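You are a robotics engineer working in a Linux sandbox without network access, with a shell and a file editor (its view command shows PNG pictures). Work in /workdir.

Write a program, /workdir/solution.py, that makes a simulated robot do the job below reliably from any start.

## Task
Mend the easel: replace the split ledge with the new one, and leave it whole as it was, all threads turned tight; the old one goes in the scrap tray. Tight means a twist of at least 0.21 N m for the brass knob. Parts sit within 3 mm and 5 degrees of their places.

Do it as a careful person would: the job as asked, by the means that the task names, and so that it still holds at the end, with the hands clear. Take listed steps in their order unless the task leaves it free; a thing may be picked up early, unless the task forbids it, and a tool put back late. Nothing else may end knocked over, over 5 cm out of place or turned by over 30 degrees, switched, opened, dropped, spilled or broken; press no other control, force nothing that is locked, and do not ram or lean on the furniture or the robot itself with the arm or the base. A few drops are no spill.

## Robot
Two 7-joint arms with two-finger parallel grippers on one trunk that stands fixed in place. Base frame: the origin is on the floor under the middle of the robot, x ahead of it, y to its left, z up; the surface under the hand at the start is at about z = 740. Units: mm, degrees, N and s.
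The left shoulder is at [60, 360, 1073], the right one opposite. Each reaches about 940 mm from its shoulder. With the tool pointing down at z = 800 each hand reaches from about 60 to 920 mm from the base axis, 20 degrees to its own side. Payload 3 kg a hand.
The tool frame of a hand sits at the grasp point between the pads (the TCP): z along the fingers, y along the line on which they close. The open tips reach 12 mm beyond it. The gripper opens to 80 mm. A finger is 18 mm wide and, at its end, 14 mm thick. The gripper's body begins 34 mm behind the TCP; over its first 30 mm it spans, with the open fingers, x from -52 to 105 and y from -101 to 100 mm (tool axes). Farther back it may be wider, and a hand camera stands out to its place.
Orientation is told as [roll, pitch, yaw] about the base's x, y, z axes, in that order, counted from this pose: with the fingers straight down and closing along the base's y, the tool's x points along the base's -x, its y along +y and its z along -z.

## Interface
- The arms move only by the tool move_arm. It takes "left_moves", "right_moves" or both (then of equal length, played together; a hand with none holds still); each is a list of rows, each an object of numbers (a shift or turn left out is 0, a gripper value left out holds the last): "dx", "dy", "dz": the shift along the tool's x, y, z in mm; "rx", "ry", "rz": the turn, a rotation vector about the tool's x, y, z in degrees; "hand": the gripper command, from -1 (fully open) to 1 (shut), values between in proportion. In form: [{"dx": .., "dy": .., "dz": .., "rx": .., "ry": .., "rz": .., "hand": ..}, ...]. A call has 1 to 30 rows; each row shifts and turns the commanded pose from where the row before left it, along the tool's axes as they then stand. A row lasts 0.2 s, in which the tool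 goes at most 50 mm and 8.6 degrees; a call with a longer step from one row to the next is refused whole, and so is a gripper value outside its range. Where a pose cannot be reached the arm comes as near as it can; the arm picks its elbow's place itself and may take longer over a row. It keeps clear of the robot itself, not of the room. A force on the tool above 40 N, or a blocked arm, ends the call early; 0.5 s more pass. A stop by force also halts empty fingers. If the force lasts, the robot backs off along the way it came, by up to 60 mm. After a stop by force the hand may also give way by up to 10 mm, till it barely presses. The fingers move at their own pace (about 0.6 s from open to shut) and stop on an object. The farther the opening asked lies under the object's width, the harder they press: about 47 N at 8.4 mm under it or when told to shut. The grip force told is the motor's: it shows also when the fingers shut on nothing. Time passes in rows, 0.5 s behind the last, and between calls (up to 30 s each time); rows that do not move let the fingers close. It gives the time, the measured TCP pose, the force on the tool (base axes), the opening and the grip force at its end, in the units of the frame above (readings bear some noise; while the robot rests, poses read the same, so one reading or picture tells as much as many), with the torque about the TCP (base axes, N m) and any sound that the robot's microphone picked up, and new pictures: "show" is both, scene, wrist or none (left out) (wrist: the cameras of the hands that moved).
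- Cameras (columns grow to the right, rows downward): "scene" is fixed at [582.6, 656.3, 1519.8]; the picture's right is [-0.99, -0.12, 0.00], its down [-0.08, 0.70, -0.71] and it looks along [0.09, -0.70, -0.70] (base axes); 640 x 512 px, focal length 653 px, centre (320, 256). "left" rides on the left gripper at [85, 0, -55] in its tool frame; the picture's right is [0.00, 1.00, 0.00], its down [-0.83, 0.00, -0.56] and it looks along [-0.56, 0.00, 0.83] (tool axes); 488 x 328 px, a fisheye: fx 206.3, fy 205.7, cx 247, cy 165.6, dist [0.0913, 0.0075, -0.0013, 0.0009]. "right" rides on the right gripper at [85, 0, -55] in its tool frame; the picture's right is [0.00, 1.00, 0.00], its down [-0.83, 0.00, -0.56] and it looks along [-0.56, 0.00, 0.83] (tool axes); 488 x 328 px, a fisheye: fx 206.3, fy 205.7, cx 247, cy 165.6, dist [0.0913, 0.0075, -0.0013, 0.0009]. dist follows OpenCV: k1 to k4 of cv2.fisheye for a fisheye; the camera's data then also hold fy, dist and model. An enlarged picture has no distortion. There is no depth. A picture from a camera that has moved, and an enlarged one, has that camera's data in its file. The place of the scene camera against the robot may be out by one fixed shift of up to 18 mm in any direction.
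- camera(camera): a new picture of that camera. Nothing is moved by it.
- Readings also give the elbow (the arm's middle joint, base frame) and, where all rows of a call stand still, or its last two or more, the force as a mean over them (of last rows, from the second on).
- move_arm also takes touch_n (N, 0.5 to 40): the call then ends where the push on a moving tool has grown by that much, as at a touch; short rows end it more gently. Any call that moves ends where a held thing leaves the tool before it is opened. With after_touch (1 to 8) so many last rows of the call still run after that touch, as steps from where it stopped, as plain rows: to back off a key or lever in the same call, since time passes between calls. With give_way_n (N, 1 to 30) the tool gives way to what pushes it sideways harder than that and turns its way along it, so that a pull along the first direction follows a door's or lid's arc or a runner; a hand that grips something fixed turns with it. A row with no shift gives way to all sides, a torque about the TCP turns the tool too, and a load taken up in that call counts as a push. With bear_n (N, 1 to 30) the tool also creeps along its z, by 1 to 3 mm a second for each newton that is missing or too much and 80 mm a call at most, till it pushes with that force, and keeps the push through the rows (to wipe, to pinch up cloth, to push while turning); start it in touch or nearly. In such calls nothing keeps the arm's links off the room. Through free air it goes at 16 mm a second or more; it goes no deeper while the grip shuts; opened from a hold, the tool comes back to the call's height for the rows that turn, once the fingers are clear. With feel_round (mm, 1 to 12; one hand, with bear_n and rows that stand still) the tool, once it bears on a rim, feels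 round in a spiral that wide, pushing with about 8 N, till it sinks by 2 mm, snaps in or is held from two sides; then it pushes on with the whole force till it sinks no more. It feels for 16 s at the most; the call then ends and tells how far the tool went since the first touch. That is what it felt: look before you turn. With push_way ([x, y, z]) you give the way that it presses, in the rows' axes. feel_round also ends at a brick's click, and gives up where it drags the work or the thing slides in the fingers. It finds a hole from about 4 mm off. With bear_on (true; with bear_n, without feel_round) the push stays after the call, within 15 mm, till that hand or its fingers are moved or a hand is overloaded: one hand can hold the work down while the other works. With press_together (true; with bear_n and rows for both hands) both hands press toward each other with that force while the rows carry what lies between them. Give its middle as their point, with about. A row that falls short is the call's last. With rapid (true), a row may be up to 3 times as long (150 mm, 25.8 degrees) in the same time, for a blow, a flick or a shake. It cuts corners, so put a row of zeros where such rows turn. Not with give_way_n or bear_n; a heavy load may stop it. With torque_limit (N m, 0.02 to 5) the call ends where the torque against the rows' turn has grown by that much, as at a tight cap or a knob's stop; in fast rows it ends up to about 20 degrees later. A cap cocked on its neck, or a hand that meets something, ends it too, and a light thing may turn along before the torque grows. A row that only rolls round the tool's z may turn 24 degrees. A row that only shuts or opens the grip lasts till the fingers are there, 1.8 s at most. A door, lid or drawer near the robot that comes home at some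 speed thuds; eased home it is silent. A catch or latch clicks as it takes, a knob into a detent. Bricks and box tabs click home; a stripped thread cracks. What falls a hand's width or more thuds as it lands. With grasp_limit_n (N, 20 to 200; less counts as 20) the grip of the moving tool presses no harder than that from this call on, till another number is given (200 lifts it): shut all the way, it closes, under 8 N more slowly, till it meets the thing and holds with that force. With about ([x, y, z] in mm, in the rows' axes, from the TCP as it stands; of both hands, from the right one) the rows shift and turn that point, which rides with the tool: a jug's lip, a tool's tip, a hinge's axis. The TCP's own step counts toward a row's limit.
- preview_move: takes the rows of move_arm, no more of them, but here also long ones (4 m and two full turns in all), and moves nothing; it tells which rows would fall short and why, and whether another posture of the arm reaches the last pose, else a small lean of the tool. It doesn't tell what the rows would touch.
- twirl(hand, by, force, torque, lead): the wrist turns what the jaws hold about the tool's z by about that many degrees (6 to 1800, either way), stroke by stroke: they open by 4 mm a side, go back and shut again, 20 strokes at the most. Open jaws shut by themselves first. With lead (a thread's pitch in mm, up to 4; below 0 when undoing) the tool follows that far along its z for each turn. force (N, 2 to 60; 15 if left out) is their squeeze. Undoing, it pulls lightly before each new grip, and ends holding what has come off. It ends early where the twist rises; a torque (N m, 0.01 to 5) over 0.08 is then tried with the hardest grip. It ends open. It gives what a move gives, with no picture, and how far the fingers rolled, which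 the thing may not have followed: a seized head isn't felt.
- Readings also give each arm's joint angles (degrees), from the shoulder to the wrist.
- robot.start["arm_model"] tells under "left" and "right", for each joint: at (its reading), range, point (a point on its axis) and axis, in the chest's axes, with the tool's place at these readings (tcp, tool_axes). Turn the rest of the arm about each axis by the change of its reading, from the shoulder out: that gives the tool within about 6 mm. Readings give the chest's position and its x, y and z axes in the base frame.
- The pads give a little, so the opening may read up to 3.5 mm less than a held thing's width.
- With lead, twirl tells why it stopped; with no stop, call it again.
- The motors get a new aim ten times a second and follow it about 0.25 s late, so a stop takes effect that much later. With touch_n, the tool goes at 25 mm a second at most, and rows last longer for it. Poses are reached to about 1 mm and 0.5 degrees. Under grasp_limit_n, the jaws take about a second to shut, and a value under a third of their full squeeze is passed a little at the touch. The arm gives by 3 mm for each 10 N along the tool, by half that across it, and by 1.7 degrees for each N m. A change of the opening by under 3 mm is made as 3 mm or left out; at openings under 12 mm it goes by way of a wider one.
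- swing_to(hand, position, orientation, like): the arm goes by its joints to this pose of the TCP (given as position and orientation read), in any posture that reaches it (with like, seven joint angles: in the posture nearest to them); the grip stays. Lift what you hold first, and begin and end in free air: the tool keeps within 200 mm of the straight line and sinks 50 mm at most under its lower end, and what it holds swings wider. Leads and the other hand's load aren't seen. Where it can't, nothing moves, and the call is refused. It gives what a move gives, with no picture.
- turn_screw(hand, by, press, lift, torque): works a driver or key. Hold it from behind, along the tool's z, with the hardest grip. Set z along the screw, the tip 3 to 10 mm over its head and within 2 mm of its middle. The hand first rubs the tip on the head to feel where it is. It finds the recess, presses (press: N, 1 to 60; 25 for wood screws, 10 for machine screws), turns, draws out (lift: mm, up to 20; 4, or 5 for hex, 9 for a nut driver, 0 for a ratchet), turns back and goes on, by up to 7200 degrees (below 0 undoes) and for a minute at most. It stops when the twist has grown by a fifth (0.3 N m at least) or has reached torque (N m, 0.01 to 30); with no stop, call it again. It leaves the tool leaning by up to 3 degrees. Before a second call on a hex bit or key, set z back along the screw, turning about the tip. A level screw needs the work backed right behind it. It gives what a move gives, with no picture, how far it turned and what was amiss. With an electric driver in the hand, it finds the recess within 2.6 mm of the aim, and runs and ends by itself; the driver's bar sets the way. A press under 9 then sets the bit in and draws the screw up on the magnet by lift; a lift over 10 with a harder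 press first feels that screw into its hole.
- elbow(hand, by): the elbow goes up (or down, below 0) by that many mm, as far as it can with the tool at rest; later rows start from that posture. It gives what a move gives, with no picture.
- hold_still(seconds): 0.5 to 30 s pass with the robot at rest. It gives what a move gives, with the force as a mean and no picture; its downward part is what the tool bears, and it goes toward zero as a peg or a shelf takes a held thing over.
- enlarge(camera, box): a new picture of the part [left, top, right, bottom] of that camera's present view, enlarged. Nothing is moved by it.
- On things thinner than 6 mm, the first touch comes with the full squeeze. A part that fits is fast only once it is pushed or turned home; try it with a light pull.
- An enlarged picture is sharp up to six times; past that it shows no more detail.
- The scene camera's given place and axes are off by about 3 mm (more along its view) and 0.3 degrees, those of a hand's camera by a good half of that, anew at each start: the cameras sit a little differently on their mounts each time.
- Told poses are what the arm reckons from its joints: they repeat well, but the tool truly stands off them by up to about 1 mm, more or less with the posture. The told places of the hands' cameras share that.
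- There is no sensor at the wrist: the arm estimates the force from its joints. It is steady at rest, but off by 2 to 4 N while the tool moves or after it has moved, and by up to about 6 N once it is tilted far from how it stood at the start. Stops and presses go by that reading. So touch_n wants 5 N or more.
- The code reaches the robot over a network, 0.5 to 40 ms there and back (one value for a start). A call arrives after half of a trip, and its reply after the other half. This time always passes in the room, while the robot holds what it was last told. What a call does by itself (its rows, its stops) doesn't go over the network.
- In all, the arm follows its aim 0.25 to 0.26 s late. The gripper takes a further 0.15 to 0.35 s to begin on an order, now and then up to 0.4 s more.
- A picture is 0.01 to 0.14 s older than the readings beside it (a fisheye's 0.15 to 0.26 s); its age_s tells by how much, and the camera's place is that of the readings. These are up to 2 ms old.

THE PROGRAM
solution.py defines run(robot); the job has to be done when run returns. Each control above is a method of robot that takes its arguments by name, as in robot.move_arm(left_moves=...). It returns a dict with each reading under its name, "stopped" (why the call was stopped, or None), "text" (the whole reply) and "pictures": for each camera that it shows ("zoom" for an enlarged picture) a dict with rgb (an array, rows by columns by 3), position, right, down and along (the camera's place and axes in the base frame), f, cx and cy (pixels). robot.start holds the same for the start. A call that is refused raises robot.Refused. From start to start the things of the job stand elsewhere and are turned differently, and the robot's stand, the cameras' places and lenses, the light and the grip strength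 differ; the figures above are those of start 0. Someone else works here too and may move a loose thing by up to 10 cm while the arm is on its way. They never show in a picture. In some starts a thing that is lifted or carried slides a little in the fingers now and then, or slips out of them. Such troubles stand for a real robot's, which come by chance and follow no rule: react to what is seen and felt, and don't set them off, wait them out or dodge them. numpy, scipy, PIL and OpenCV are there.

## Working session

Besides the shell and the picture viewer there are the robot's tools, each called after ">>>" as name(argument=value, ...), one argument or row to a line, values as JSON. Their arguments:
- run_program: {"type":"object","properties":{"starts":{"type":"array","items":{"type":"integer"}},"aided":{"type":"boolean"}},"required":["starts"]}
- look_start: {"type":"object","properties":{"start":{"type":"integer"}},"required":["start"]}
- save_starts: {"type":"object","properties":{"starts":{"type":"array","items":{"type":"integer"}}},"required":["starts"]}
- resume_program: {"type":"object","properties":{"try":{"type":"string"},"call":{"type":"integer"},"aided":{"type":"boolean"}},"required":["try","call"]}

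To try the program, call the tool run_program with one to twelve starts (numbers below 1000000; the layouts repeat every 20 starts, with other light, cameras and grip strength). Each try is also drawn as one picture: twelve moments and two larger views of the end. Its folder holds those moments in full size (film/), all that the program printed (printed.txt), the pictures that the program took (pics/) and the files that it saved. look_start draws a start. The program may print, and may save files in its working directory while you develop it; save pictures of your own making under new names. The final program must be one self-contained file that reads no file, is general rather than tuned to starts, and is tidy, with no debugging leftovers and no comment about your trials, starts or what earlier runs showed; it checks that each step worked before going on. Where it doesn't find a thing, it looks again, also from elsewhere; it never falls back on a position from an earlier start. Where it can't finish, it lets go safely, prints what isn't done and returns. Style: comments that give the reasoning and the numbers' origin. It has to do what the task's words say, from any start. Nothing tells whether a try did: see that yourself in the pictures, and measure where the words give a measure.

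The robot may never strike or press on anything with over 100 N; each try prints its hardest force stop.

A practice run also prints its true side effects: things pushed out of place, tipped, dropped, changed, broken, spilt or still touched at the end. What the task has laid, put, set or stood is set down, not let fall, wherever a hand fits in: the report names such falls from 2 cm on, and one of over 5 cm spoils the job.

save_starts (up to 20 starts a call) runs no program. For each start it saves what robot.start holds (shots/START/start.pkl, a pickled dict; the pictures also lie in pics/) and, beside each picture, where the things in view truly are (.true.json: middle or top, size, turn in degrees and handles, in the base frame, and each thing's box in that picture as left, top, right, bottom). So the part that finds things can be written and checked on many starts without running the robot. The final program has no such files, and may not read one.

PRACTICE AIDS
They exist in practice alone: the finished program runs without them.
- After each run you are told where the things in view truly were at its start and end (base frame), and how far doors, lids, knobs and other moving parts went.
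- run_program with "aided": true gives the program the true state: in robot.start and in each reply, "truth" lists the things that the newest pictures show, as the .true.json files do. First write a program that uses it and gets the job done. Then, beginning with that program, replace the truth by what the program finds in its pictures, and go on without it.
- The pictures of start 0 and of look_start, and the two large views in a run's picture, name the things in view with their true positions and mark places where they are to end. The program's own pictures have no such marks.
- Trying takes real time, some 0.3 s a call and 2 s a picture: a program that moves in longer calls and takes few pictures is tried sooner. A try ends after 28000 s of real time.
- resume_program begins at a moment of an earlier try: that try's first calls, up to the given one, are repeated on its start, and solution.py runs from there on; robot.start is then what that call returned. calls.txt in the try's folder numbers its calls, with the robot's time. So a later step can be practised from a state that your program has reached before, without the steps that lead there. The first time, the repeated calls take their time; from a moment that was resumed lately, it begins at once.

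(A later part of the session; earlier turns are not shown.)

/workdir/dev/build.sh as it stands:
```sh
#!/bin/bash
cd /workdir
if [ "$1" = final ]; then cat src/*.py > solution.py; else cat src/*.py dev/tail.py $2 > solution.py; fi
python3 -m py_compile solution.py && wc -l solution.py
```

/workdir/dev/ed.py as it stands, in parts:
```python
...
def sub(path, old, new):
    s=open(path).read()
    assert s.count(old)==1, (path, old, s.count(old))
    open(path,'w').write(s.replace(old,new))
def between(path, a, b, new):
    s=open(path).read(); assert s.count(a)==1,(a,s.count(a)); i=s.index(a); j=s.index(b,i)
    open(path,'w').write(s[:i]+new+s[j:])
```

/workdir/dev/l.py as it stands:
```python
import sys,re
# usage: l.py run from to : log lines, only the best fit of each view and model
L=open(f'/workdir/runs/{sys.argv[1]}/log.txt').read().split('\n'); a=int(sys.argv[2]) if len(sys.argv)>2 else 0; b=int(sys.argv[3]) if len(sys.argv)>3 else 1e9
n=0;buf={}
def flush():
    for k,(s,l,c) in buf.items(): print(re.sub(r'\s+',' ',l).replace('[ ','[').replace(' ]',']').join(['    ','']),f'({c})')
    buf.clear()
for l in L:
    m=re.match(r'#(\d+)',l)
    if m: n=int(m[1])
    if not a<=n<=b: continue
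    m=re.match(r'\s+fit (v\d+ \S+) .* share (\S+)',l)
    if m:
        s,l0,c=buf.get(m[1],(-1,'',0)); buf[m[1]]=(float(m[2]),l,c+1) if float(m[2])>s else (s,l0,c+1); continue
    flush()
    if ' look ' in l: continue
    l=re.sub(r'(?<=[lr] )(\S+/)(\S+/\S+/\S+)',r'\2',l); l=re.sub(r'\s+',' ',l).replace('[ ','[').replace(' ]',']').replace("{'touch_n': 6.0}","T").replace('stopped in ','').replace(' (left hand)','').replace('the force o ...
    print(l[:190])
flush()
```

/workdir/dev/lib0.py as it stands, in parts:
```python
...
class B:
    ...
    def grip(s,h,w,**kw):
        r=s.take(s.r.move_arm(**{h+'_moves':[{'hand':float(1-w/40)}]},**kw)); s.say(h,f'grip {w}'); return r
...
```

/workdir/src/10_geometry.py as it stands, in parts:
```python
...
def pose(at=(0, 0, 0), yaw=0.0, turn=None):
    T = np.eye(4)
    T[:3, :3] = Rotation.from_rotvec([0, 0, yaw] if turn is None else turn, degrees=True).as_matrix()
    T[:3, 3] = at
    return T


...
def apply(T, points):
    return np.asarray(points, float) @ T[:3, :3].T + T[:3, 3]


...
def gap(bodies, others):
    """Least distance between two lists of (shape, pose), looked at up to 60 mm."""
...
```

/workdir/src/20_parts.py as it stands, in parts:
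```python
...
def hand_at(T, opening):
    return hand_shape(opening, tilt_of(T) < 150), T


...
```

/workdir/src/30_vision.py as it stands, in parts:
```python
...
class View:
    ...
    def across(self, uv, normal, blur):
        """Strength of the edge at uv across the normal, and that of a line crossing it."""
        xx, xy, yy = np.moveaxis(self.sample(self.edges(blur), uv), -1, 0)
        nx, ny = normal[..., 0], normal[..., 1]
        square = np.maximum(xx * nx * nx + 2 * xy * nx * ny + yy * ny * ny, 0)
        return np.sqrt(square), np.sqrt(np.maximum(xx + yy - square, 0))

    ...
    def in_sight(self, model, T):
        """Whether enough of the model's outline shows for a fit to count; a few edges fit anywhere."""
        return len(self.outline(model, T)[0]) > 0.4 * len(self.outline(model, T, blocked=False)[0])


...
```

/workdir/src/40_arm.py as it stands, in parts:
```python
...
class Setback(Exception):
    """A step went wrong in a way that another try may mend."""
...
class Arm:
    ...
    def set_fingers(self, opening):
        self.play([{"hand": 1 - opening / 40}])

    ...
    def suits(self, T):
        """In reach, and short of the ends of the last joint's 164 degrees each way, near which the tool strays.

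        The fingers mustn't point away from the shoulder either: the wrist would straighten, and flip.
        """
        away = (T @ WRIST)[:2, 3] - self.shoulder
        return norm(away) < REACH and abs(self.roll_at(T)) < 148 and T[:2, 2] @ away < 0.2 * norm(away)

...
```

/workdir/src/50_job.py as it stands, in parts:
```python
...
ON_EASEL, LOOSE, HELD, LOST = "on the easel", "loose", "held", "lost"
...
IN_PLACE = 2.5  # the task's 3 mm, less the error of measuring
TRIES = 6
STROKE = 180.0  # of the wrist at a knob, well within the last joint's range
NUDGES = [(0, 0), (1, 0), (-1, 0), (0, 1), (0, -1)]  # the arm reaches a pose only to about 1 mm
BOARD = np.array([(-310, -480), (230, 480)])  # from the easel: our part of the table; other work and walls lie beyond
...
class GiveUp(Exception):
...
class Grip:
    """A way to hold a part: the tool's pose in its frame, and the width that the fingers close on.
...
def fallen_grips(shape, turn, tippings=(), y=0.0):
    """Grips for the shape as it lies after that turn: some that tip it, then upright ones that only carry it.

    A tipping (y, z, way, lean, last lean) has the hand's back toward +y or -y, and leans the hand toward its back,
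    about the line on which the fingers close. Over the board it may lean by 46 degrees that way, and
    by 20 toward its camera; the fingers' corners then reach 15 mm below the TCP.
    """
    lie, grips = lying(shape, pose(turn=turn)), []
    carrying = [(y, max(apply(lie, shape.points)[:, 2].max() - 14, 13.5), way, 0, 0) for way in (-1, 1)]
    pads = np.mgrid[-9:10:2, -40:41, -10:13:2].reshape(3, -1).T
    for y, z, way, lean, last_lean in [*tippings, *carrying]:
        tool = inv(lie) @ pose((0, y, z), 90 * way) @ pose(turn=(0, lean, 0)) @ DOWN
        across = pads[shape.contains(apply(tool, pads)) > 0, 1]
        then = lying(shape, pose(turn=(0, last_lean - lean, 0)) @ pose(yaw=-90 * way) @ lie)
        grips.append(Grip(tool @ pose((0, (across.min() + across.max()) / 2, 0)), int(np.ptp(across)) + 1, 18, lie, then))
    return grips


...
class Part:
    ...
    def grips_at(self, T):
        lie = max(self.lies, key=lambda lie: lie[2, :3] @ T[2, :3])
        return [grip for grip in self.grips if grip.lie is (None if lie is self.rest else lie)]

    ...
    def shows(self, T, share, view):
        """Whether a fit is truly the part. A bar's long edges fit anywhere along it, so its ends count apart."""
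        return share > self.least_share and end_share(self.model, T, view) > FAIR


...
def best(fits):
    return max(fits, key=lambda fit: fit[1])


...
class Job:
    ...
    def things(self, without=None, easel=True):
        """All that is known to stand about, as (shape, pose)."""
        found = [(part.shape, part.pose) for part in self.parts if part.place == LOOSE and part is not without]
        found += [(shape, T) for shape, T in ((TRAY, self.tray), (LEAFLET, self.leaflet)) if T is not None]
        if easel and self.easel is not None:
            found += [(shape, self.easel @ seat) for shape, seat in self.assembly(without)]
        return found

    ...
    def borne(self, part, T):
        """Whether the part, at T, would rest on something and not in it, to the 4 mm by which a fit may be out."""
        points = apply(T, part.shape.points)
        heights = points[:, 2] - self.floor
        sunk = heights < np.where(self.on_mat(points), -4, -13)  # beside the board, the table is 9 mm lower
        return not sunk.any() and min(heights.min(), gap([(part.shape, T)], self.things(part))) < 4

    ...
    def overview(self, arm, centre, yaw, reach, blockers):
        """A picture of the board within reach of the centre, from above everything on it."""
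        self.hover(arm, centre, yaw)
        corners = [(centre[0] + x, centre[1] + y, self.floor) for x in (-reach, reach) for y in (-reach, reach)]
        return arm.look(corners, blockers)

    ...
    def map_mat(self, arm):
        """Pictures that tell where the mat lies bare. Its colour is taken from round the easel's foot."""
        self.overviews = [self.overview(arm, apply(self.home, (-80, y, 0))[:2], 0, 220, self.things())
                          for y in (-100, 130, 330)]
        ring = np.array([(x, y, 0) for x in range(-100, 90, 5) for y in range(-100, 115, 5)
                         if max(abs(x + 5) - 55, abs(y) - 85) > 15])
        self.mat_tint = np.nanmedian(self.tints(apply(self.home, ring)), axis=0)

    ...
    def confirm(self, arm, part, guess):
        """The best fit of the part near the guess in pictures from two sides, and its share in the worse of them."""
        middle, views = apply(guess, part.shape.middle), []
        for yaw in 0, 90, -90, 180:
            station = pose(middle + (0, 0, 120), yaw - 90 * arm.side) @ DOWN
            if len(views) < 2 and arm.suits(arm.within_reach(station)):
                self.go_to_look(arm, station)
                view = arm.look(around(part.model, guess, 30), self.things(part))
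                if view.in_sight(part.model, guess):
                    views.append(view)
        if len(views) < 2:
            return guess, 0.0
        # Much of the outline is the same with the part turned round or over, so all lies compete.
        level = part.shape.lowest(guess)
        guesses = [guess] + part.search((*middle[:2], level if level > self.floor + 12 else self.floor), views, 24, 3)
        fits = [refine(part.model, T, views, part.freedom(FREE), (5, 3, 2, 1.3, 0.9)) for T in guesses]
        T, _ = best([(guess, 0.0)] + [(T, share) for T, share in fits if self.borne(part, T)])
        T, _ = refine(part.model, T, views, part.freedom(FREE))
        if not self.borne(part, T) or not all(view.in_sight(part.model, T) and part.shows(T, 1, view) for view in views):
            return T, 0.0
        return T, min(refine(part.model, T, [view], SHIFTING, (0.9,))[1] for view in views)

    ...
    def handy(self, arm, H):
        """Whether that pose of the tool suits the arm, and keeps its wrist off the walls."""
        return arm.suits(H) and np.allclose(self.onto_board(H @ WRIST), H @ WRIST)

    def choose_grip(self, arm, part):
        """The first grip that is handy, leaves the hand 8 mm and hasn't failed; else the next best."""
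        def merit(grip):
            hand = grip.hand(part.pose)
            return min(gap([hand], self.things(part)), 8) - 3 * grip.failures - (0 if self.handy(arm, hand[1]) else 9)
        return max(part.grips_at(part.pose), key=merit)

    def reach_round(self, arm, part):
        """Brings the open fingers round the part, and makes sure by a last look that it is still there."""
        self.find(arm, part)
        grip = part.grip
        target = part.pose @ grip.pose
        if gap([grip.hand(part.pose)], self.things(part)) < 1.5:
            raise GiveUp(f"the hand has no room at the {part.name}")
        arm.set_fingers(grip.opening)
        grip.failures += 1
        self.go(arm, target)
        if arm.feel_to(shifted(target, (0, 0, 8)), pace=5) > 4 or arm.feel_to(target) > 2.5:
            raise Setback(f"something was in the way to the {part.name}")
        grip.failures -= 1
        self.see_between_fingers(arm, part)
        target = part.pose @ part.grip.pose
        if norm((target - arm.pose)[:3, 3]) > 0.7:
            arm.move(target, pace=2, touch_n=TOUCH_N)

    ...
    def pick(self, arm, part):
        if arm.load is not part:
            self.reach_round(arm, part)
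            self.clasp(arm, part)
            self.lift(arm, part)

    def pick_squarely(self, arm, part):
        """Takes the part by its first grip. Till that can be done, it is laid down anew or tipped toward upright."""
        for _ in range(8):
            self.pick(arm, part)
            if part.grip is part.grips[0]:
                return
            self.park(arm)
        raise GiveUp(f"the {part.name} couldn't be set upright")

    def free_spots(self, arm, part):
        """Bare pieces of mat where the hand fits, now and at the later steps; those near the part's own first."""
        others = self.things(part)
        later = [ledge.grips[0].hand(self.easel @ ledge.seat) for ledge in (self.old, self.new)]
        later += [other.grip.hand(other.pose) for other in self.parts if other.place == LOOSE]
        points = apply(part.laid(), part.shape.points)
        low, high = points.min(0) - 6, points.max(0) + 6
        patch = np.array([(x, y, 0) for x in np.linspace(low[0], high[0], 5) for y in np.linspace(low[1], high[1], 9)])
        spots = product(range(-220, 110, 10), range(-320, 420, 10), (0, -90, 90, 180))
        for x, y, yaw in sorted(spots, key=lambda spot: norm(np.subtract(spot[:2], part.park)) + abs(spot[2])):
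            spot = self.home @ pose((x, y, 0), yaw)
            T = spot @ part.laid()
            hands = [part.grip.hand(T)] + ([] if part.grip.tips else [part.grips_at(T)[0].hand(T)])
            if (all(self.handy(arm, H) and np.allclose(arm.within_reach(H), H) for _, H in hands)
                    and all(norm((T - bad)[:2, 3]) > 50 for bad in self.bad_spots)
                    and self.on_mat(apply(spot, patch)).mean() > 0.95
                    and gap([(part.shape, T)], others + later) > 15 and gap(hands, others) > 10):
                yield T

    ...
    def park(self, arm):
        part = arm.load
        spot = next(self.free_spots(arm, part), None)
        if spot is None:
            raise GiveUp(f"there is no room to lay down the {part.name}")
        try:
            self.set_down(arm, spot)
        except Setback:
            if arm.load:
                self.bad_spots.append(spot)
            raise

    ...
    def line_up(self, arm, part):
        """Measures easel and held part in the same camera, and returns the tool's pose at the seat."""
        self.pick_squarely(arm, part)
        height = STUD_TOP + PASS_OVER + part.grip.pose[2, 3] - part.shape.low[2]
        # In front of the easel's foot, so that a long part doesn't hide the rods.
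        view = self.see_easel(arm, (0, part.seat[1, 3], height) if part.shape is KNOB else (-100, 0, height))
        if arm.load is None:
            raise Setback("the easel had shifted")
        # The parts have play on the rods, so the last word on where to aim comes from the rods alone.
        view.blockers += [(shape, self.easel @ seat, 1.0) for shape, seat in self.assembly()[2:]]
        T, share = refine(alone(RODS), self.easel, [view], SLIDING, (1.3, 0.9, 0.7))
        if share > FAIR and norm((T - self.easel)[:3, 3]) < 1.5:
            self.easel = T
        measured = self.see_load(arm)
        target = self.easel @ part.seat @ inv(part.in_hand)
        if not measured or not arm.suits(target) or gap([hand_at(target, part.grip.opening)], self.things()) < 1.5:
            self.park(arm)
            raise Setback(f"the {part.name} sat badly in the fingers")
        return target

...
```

View /workdir/runs/033_start107/film.png

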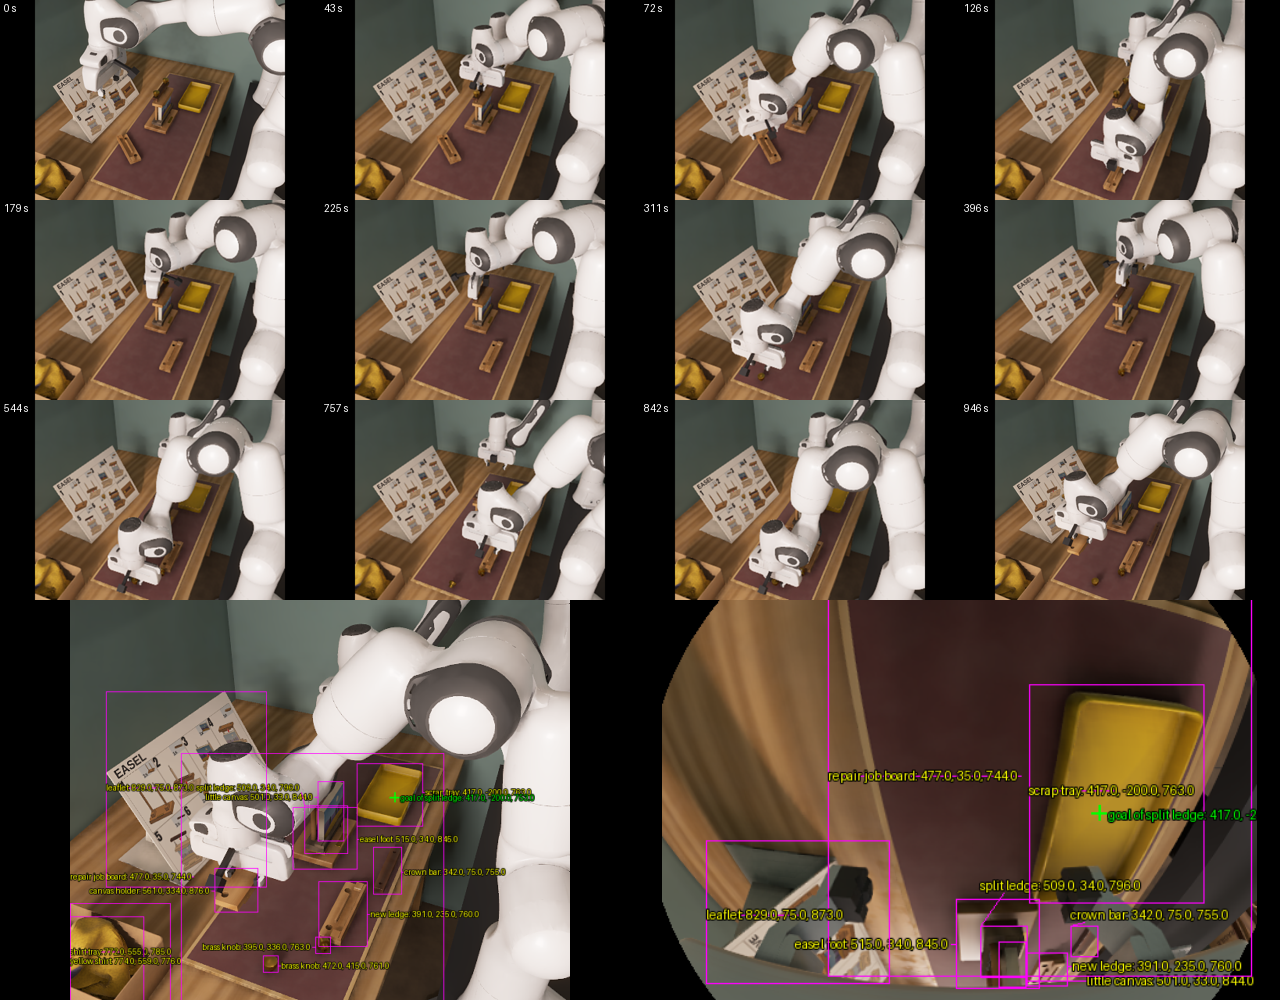

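```bash
cd /workdir; python3 dev/l.py 033_start107 337 452 | sed 's#/_play/_call2##; s#/_call2##' | grep -v "fit v\| ends " | cut -c1-170 | awk 'NR<110'
```

```text
 confirm right knob guess [4.81 284.59 -3.17] [0. 0. -1.02] -> [6.28 282.75 25.75] [66.68 -167.19 -0.] share 0.86 borne True
#338 606s l move [523.5 318.1 833.9] [0.2 0. -45.8] F[-3.1 2.8 1.] Tz 0.16 w80.0 g0.0 q7 -54 
#340 607s l set_fingers [523.5 318. 833.9] [0.2 0. -45.8] F[-2.9 2.8 1.1] Tz 0.15 w45.0 g0.0 q7 -54 
#341 608s l move [523.5 316.8 811.2] [-0.3 0.2 -46.3] F[-1.3 0.1 1.9] Tz 0.14 w45.0 g0.1 q7 -58 
#342 610s l move T [524.6 316.2 770.1] [0.2 0. -45.8] F[-1.2 0.3 0.2] Tz 0.16 w45.0 g0.1 q7 -62 
#343 612s l move T [524.1 317.1 761.8] [0. -0.4 -46.3] F[0.4 2.7 0.9] Tz 0.18 w45.0 g0.2 q7 -64 
#345 614s l move T [524.2 316.9 761.8] [-0.3 0.3 -45.7] F[1.3 3.2 0.9] Tz 0.13 w45.0 g0.1 q7 -63 
#346 615s l set_fingers [524.1 317.1 762.2] [-0.3 0.3 -45.7] F[1.1 2.7 1.2] Tz 0.12 w26.7 g42.3 q7 -62 
#347 617s l move [523.6 317.2 812.6] [-0.3 0.3 -45.7] F[-1.4 0.7 -1.2] Tz 0.0 w26.7 g41.6 q7 -57 
== park left
#348 619s l move [470.1 414.7 812.3] [0.3 0.1 -90.1] F[0.7 1.4 0.] Tz -0.08 w26.7 g41.8 q7 -109 
== see_load left
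 in hand [-0.87 -1.32 -0.52] [-0. -0. 0.03]
#350 622s l move T [472.9 415.1 770.4] [-0.1 -0.1 -90.] F[-1.4 -0.7 -0.9] Tz 0.11 w26.7 g42.2 q7 -116 
#351 624s l move T [471.3 415.4 762.2] [-0.1 -0.1 -90.] F[1.3 0.6 1.5] Tz 0.02 w26.7 g42.0 q7 -117 STOP row 8: touch; the commanded pose now li 
#352 625s l move T [472.2 416. 762.1] [-0.1 -0.1 -90.] F[1.2 -0.4 0.4] Tz -0.01 w26.7 g41.4 q7 -117 STOP row 4: touch; the commanded pose now li 
#353 626s l set_fingers [472.1 416. 762.] [-0.1 -0.1 -90.] F[1.1 -0.8 0.2] Tz -0.01 w44.7 g0.1 q7 -117 
#354 628s l move [472.1 415.9 811.3] [-0.1 -0.1 -90.] F[-1.6 0.4 0.5] Tz -0.16 w44.7 g0.0 q7 -109 
#355 628s l move [470.9 414.5 835.9] [0.4 0.1 -90.] F[-0.4 -0.4 0.3] Tz -0.21 w44.7 g0.1 q7 -104 
#357 630s l set_fingers [470.9 414.4 835.8] [0.4 0.1 -90.] F[-0.8 -0.5 0.3] Tz -0.21 w44.7 g0.0 q7 -104 
#358 631s l move [471.2 415. 814.1] [-0.2 -19.8 -89.8] F[0.3 1.7 0.7] Tz -0.09 w44.7 g0.0 q7 -140 
#359 634s l move T [470.9 415.6 772.8] [0. -20.2 -89.9] F[0.8 1.8 0.3] Tz 0.05 w44.7 g0.1 q7 -149 
#360 635s l move T [470.3 415.5 764.7] [0. -20.2 -89.9] F[0.2 2. -1.3] Tz 0.04 w44.7 g0.1 q7 -150 
#362 636s l move T [471.2 415.6 765.7] [-0.3 -19.8 -90.3] F[0.5 3.1 -0.8] Tz -0.02 w44.7 g0.0 q7 -150 
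#363 638s l set_fingers [470.8 415.6 765.7] [-0.3 -19.8 -90.3] F[0.8 2.1 -0.5] Tz -0.04 w26.7 g41.8 q7 -150 
#364 639s l move [471. 415.4 816.3] [-0.6 -19.9 -90.1] F[-0.6 4.4 -1.7] Tz -0.18 w26.7 g42.1 q7 -140 
== park left
#365 640s l move [471.2 415.6 818.3] [-0.6 -19.9 -90.1] F[0.2 4. -2.6] Tz -0.28 w26.7 g42.1 q7 -140 
#366 645s l move [474. 414.6 819.4] [-0.2 45.6 -0.3] F[0.4 -0.3 -2.6] Tz -0.04 w26.7 g42.2 q7 -21 
== see_load left
 in hand [0.9 -0.42 0.7] [-0.31 0. 0.3]
#368 648s l move T [475.1 415.7 775.7] [0.2 46.2 1.] F[0.1 0.2 -1.2] Tz 0.09 w26.7 g42.3 q7 -21 
#369 650s l move T [475.1 414.6 767.1] [0.2 46.3 0.5] F[1. 1. -1.5] Tz 0.13 w26.7 g41.7 q7 -21 STOP row 8: touch; the commanded pose now li 
#370 651s l move T [475.2 414.6 767.2] [-0.2 45.6 0.2] F[-0.3 1.3 -2.] Tz 0.11 w26.7 g41.7 q7 -22 STOP row 4: touch; the commanded pose now li 
#371 652s l set_fingers [475.2 414.6 767.2] [-0.2 45.6 0.2] F[-0.5 1.3 -2.3] Tz 0.12 w44.6 g0.0 q7 -22 
#372 654s l move [475.6 415.4 821.4] [-0.2 45.6 0.2] F[-0.2 -1.4 -2.1] Tz -0.24 w44.6 g0.0 q7 -20 
== recover left right knob
#373 658s l move [470.7 413.7 886.] [0. -0.1 -89.7] F[1.3 -0.1 0.2] Tz -0.03 w44.6 g0.0 q7 -94 
#375 661s l move [470.9 413.9 885.7] [0. 0.2 -0.3] F[-0.7 0.9 -0.4] Tz -0.06 w44.6 g0.1 q7 -5 
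 confirm right knob guess [-34.46 379.41 21.65] [86.36 -87.41 -56.18] -> [-63.6 376.97 24.85] [119.84 -134.3 -0.] share 0.86 borne True
#377 668s l set_fingers [470.8 413.9 885.8] [0. 0.2 -0.4] F[-0.8 0.9 -0.4] Tz -0.06 w44.6 g0.0 q7 -5 
#378 673s l move [452.1 411.7 811.7] [0.2 -0.1 174.3] F[-0.4 1.8 0.5] Tz 0.13 w44.6 g0.1 q7 -205 
#379 676s l move T [453.5 411.9 770.7] [-0.1 0.4 173.9] F[0.1 0.1 -0.2] Tz 0.02 w44.6 g0.1 q7 -199 
#380 678s l move T [452.1 410.4 762.7] [-0.3 -0.3 173.9] F[1.9 0.1 0.1] Tz -0.02 w44.6 g0.1 q7 -190 
#382 679s l move T [452.3 412.1 762.8] [0.2 -0.1 173.9] F[2.4 -0.8 -1.9] Tz -0.14 w44.6 g0.0 q7 -191 
#383 680s l set_fingers [452.4 412.1 762.9] [0.2 -0.1 173.9] F[2.4 -0.6 -2.1] Tz -0.11 w26.8 g42.2 q7 -191 
#384 682s l move [451.9 412.1 813.1] [0.2 -0.1 173.9] F[-0.8 0. -0.5] Tz -0.04 w26.8 g42.0 q7 -192 
== park left
#385 687s l move [470.1 414.7 813.1] [-0.1 -0.2 0.] F[-0.4 0.6 -1.6] Tz -0.04 w26.8 g42.4 q7 -22 
== see_load left
 in hand [1.52 -0.52 0.36] [0. 0. 0.02]
#387 690s l move T [472.5 415.5 772.] [-0.1 -0.2 0.5] F[-0.4 0.7 1.5] Tz 0.19 w26.8 g42.1 q7 -29 
#388 692s l move T [471.7 415.5 762.7] [0.4 0. 0.] F[-1.1 2.3 0.1] Tz 0.14 w26.8 g41.4 q7 -30 STOP row 8: touch; the commanded pose now li 
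#389 694s l move T [472.7 414.7 762.9] [-0.3 0.3 0.] F[-1.1 1.5 0.3] Tz 0.06 w26.8 g41.8 q7 -30 STOP row 3: touch; the commanded pose now li 
#390 695s l set_fingers [472.7 414.7 762.8] [-0.3 0.3 0.] F[-0.9 2. -0.1] Tz 0.07 w44.9 g0.1 q7 -30 
#391 696s l move [472. 414.9 811.1] [-0.3 0.3 0.] F[-0.4 0.8 1.5] Tz -0.12 w44.9 g0.0 q7 -22 
#392 697s l move [471.8 413.5 836.] [-0.1 -0.2 0.] F[1.4 1.2 1.1] Tz -0.2 w44.9 g0.1 q7 -16 
#394 698s l set_fingers [471.7 413.5 835.9] [-0.1 -0.2 0.] F[1.3 1.2 1.2] Tz -0.19 w44.9 g0.0 q7 -16 
#395 700s l move [469.8 414.7 814.7] [-0.6 46.4 -0.5] F[0.6 2.3 -1.3] Tz 0.19 w44.9 g0.1 q7 -14 
#396 703s l move T [470.7 414.2 772.8] [0.1 46.6 0.] F[-1.2 0.7 -1.1] Tz -0.04 w44.9 g0.0 q7 -15 
#397 704s l move T [470.8 414.2 764.8] [-0.6 46.3 -0.5] F[-0.1 -0.9 -2.3] Tz -0.06 w44.9 g0.0 q7 -15 
#399 706s l move T [469.6 413.9 764.9] [-0.3 45.9 -0.3] F[-1.3 -1.3 -2.3] Tz -0.08 w44.9 g0.0 q7 -15 
#400 707s l set_fingers [469.6 414. 764.9] [-0.3 45.9 -0.3] F[-1.2 -1.4 -2.4] Tz -0.11 w26.9 g42.4 q7 -15 
#401 709s l move [469.7 413.9 816.] [-0.3 45.9 -0.3] F[0.4 -0.1 -2.2] Tz -0.29 w26.9 g42.2 q7 -14 
== park left
#402 714s l move [471.1 418.3 817.7] [0. -20.1 -89.6] F[0.2 1.1 -1.4] Tz -0.16 w26.9 g42.6 q7 -137 
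== see_load left
 in hand [-1.26 -1.17 -1.63] [-0.11 -0. -0.31]
#404 716s l move T [471.2 419.5 773.2] [0. -20.1 -90.5] F[0.5 2.5 -1.4] Tz -0.07 w26.9 g42.4 q7 -144 
#405 718s l move T [472. 418.5 765.6] [0. -20.1 -90.5] F[1.5 2.7 -1.1] Tz -0.11 w26.9 g41.5 q7 -145 STOP row 6: touch; the commanded pose now li 
#406 719s l move T [471.8 419.5 765.7] [-0.2 -19.6 -90.] F[0.9 2.8 0.9] Tz -0.18 w26.9 g42.0 q7 -144 STOP row 4: touch; the commanded pose now li 
#407 720s l set_fingers [471.8 419.5 765.7] [-0.2 -19.6 -90.] F[1.4 2.2 0.2] Tz -0.19 w44.9 g0.2 q7 -144 
#408 722s l move [471.1 419.5 820.3] [-0.2 -19.6 -89.9] F[-0.7 -0.1 -1.1] Tz -0.24 w44.9 g0.1 q7 -137 
== recover left right knob
#409 723s l move [470.7 415. 886.1] [0.1 0.1 -90.1] F[0.1 0.8 -2.2] Tz -0.05 w44.9 g0.1 q7 -97 
#411 726s l move [471.1 415.3 886.1] [-0.1 0.1 0.1] F[-0.7 0.3 -1.1] Tz -0.09 w44.9 g0.1 q7 -8 
 confirm right knob guess [-45.54 391.95 21.65] [114.4 -0.13 -0.35] -> [-37.25 403.95 7.05] [61.93 -3.53 -5.87] share 0.65 borne True
#413 735s l move [470.6 365.4 1049.7] [0.1 -0.1 -90.2] F[0.6 -0.3 -0.7] Tz -0.16 w44.9 g0.0 q7 -88 
#415 745s l move [396.1 336.4 881.1] [0.1 -0.1 -90.2] F[-0.5 -0.1 -1.4] Tz 0.12 w44.9 g0.1 q7 -84 
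#417 748s l move [396.4 338. 880.7] [0. 0.4 0.2] F[0.7 0.6 -0.9] Tz 0.04 w44.9 g0.0 q7 1 
 confirm right knob guess [-120.58 303.71 -0.66] [0. 0. -1.01] -> [-120.79 302.54 -0.96] [0. 0. -1.01] share 0.00 borne True
#419 757s l move [379.5 309.6 881.9] [0.4 0.3 -89.8] F[0. -0.8 -2.] Tz -0.09 w44.9 g0.0 q7 -78 
#421 760s l move [379.4 310.3 881.5] [-0.1 0.1 -0.3] F[-2.5 1.4 0.5] Tz -0.05 w44.9 g0.1 q7 3 
 confirm right knob guess [-138.01 276.03 -0.03] [0. 0. -1.01] -> [-163.63 273.29 12.22] [46.27 51.41 85.57] share 0.00 borne True
#423 768s l move [471. 365.7 1049.3] [-0.2 0. 0.1] F[1.1 0.2 -0.5] Tz -0.15 w44.9 g0.1 q7 -3 
#425 780s l move [476.9 427.1 881.4] [-0.3 0.1 -90.] F[0.9 0.4 -0.7] Tz 0.03 w44.9 g0.0 q7 -99 
#427 783s l move [477.6 428.4 881.1] [0.1 -0.4 0.1] F[-1. -0.7 -0.1] Tz -0.12 w44.9 g0.0 q7 -9 
 confirm right knob guess [-38.66 393.25 -1.06] [0. 0. -1.01] -> [-36.81 404.2 6.02] [61.92 -3.72 -6.19] share 0.70 borne True
#429 791s l set_fingers [477.6 428.3 881.1] [0.1 -0.4 0.] F[-1.1 -0.7 -0.1] Tz -0.12 w44.9 g0.0 q7 -9 
#430 794s l move [477.4 424.2 821.7] [0.3 -15.7 83.5] F[-1.5 -0.3 -0.6] Tz 0.03 w44.9 g0.0 q7 111 
#431 797s l move T [478.2 424.9 772.4] [-0.1 -16. 83.6] F[-1. 0.6 -0.6] Tz -0.03 w44.9 g0.0 q7 109 
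#432 799s l move T [477.1 424.2 765.5] [-0.1 -15.9 83.5] F[-1.4 0.2 -1.7] Tz -0.11 w44.9 g0.0 q7 99 
#434 800s l move T [477.5 424.5 764.7] [0. -16.2 83.9] F[-0.7 -0.9 -0.8] Tz -0.18 w44.9 g0.0 q7 100 
#435 801s l set_fingers [477.5 424.5 764.6] [0.1 -16.2 83.9] F[-0.6 -1.1 -0.7] Tz -0.19 w26.8 g42.3 q7 100 
#436 802s l move [477.6 424.4 814.7] [0.1 -16.2 83.9] F[-0.4 -1.4 -2.1] Tz -0.07 w26.8 g41.8 q7 100 
== park left
#437 803s l move [477.5 424.6 819.8] [0. -16.2 83.8] F[-0.6 -1.8 -1.] Tz -0.11 w26.8 g42.0 q7 101 
#438 808s l move [472.3 415. 819.5] [0. 46.1 0.1] F[-0.6 2.2 -3.] Tz 0.16 w26.8 g42.3 q7 -5 
#439 809s l move [471.1 414.4 817.8] [0. 46.1 0.1] F[-0.1 0.9 -3.6] Tz 0.13 w26.8 g42.1 q7 -5 
== see_load left
 in hand [-0.24 -0.3 1.1] [-0. -0. 0.]
#441 812s l move T [472.4 415. 775.7] [0.3 45.7 0.3] F[-0.6 0.4 -0.9] Tz 0.13 w26.8 g42.5 q7 -5 
#442 814s l move T [472.3 414.9 766.7] [0. 46.2 -0.4] F[-1.2 1.1 -0.7] Tz 0.21 w26.8 g42.0 q7 -5 STOP row 8: touch; the commanded pose now li 
#443 815s l move T [472.4 415. 766.7] [0. 46.2 0.1] F[-0.8 0.6 -0.4] Tz 0.12 w26.8 g42.4 q7 -5 STOP row 4: touch; the commanded pose now li 
#444 816s l set_fingers [472.4 415. 766.6] [0. 46.2 0.1] F[-0.8 0.3 -0.4] Tz 0.1 w44.9 g0.0 q7 -5 
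#445 818s l move [472.2 415.2 814.4] [0. 45.9 0.1] F[-0.3 0.9 -1.3] Tz -0.22 w44.9 g0.1 q7 -5 
== recover left right knob
#446 822s l move [470.5 415. 881.5] [0. -0.3 -89.9] F[-0.8 -0.6 -1.5] Tz -0.03 w44.9 g0.1 q7 -98 
#448 825s l move [470.6 415.1 881.7] [0.2 0.1 0.] F[0.7 -1.1 1.5] Tz -0.03 w44.9 g0.1 q7 -7 
```

```bash
cd /workdir/dev; cat ed.py; cat > e16.py <<'E'
from ed import *
sub(J, '''        self.overviews = [self.overview(arm, apply(self.home, (-80, y, 0))[:2], 0, 220, self.things())
                          for y in (-100, 130, 330)]
''', '''        self.overviews += [self.overview(arm, apply(self.home, (-80, y, 0))[:2], 0, 220, self.things())
                           for y in (-100, 130, 330)]
''')
sub(J, '''        spot = next(self.free_spots(arm, part), None)
        if spot is None:
''', '''        spot = next(self.free_spots(arm, part), None)
        if spot is None:  # where parts lay before, the mat may be bare by now
            self.map_mat(arm)
            spot = next(self.free_spots(arm, part, room=5), None)
        if spot is None:
''')
sub(J, "def free_spots(self, arm, part):", "def free_spots(self, arm, part, room=10):")
sub(J, "others + later) > 15 and gap(hands, others) > 10):", "others + later) > room + 5 and gap(hands, others) > room):")
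sub(J, '''        if gap([grip.hand(part.pose)], self.things(part)) < 1.5:
            raise GiveUp(f"the hand has no room at the {part.name}")
        arm.set_fingers(grip.opening)
''', '''        if self.room(part, grip) < LEAST_ROOM:
            self.make_room(arm, part)
            raise Setback(f"the hand had no room at the {part.name}")
        arm.set_fingers(grip.opening)
''')
sub(J, '''    def choose_grip(self, arm, part):
        """The first grip that is handy, leaves the hand 8 mm and hasn't failed; else the next best."""
        def merit(grip):
            hand = grip.hand(part.pose)
            return min(gap([hand], self.things(part)), 8) - 3 * grip.failures - (0 if self.handy(arm, hand[1]) else 9)
        return max(part.grips_at(part.pose), key=merit)
''', '''    def room(self, part, grip):
        return gap([grip.hand(part.pose)], self.things(part))

    def choose_grip(self, arm, part):
        """The first grip that is handy, leaves the hand 8 mm and hasn't failed; else the next best."""
        def merit(grip):
            room = self.room(part, grip)
            return room > LEAST_ROOM, min(room, 8) - 3 * grip.failures + 9 * self.handy(arm, part.pose @ grip.pose)
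        return max(part.grips_at(part.pose), key=merit)

    def make_room(self, arm, part):
        """Moves the nearest loose part away, if the hand has room for that one."""
        near = [(gap([part.grip.hand(part.pose)], [(other.shape, other.pose)]), k)
                for k, other in enumerate(self.parts) if other.place == LOOSE and other is not part]
        distance, k = min(near, default=(np.inf, None))
        if distance < 8 and self.room(self.parts[k], self.choose_grip(arm, self.parts[k])) > LEAST_ROOM:
            self.pick(arm, self.parts[k])
            self.park(arm)
''')
sub(J, "or gap([hand_at(target, part.grip.opening)], self.things()) < 1.5:", "or gap([hand_at(target, part.grip.opening)], self.things()) < LEAST_ROOM:")
sub(J, "TRIES = 6\n", "LEAST_ROOM = 1.5  # for the hand: the arm reaches a pose only to about 1 mm\nTRIES = 6\n")
sub(J, "(0, -1)]  # the arm reaches a pose only to about 1 mm", "(0, -1)]  # steps of that size")
sub(J, '''        for _ in range(8):
            self.pick(arm, part)''', '''        for _ in range(12):
            self.pick(arm, part)''')
E
python3 e16.py; cd ..; grep -n "LEAST_ROOM =" -A4 src/50_job.py; awk 'length>120{print FILENAME": "FNR": "length}' src/*.py
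```

```text
P='/workdir/src/20_parts.py'; V='/workdir/src/30_vision.py'; A='/workdir/src/40_arm.py'; J='/workdir/src/50_job.py'; G='/workdir/src/10_geometry.py'; T='/workdir/dev/tail.py'
def sub(path, old, new):
    s=open(path).read()
    assert s.count(old)==1, (path, old, s.count(old))
    open(path,'w').write(s.replace(old,new))
def between(path, a, b, new):
    s=open(path).read(); assert s.count(a)==1,(a,s.count(a)); i=s.index(a); j=s.index(b,i)
    open(path,'w').write(s[:i]+new+s[j:])
12:LEAST_ROOM = 1.5  # for the hand: the arm reaches a pose only to about 1 mm
13-TRIES = 6
14-STROKE = 180.0  # of the wrist at a knob, well within the last joint's range
15-NUDGES = [(0, 0), (1, 0), (-1, 0), (0, 1), (0, -1)]  # steps of that size
16-BOARD = np.array([(-310, -480), (230, 480)])  # from the easel: our part of the table; other work and walls lie beyond
src/50_job.py: 74: 122
src/50_job.py: 500: 121
src/50_job.py: 834: 122
```

```bash
cd /workdir/dev; cat > e17.py <<'E'
from ed import *
sub(J, '''            room = self.room(part, grip)
            return room > LEAST_ROOM, min(room, 8) - 3 * grip.failures + 9 * self.handy(arm, part.pose @ grip.pose)
''', '''            return min(self.room(part, grip), 8) - 3 * grip.failures + 9 * self.handy(arm, part.pose @ grip.pose)
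''')
between(J, "        near = [(gap([part.grip.hand", "    def reach_round", '''        def distance(other):
            return gap([part.grip.hand(part.pose)], [(other.shape, other.pose)])
        loose = [other for other in self.parts if other.place == LOOSE and other not in (part, self.old)]
        for other in sorted(loose, key=distance):
            if distance(other) < 8 and self.room(other, self.choose_grip(arm, other)) > LEAST_ROOM:
                self.pick(arm, other)
                self.park(arm)
                part.grip.failures = 0

''')
sub(J, '"""Moves the nearest loose part away, if the hand has room for that one."""', '"""Moves away the loose parts that are in the way of the grip, if the hand has room for them."""')
sub(J, '''        if self.room(part, grip) < LEAST_ROOM:
            self.make_room(arm, part)
            raise Setback(f"the hand had no room at the {part.name}")
        arm.set_fingers(grip.opening)
        grip.failures += 1
''', '''        grip.failures += 1
        if self.room(part, grip) < LEAST_ROOM:
            self.make_room(arm, part)
            raise Setback(f"the hand had no room at the {part.name}")
        arm.set_fingers(grip.opening)
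''')
sub(J, '''        def distance(other):
            return gap([part.grip.hand(part.pose)], [(other.shape, other.pose)])
        loose = [other for other in self.parts if other.place == LOOSE and other not in (part, self.old)]
        for other in sorted(loose, key=distance):
            if distance(other) < 8 and self.room(other, self.choose_grip(arm, other)) > LEAST_ROOM:
''', '''        for other in self.parts:
            if (other.place == LOOSE and other not in (part, self.old)
                    and gap([part.grip.hand(part.pose)], [(other.shape, other.pose)]) < 8
                    and self.room(other, self.choose_grip(arm, other)) > LEAST_ROOM):
''')
sub(J, '''        grips.append(Grip(tool @ pose((0, (across.min() + across.max()) / 2, 0)), int(np.ptp(across)) + 1, 18, lie, then))
''', '''        centred = tool @ pose((0, (across.min() + across.max()) / 2, 0))
        grips.append(Grip(centred, int(np.ptp(across)) + 1, lie=lie, then=then))
''')
sub(J, '''        if not self.borne(part, T) or not all(view.in_sight(part.model, T) and part.shows(T, 1, view) for view in views):
            return T, 0.0
''', '''        shown = all(view.in_sight(part.model, T) and part.shows(T, 1, view) for view in views)
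        if not shown or not self.borne(part, T):
            return T, 0.0
''')
sub(J, '''        if not measured or not arm.suits(target) or gap([hand_at(target, part.grip.opening)], self.things()) < LEAST_ROOM:
''', '''        room = gap([hand_at(target, part.grip.opening)], self.things())
        if not measured or not arm.suits(target) or room < LEAST_ROOM:
''')
sub(J, '''LEAST_ROOM = 1.5  # for the hand: the arm reaches a pose only to about 1 mm
TRIES = 6
STROKE = 180.0  # of the wrist at a knob, well within the last joint's range
NUDGES = [(0, 0), (1, 0), (-1, 0), (0, 1), (0, -1)]  # steps of that size
''', '''TRIES = 6
STROKE = 180.0  # of the wrist at a knob, well within the last joint's range
LEAST_ROOM = 1.5  # round the hand, as the arm reaches a pose only to about 1 mm
NUDGES = [(0, 0), (1, 0), (-1, 0), (0, 1), (0, -1)]  # for the same reason
''')
E
python3 e17.py; cd ..; awk 'length>120{print FILENAME": "FNR": "length}' src/*.py; dev/build.sh dev dev/x_tumble.py
```

```text
1797 solution.py
```

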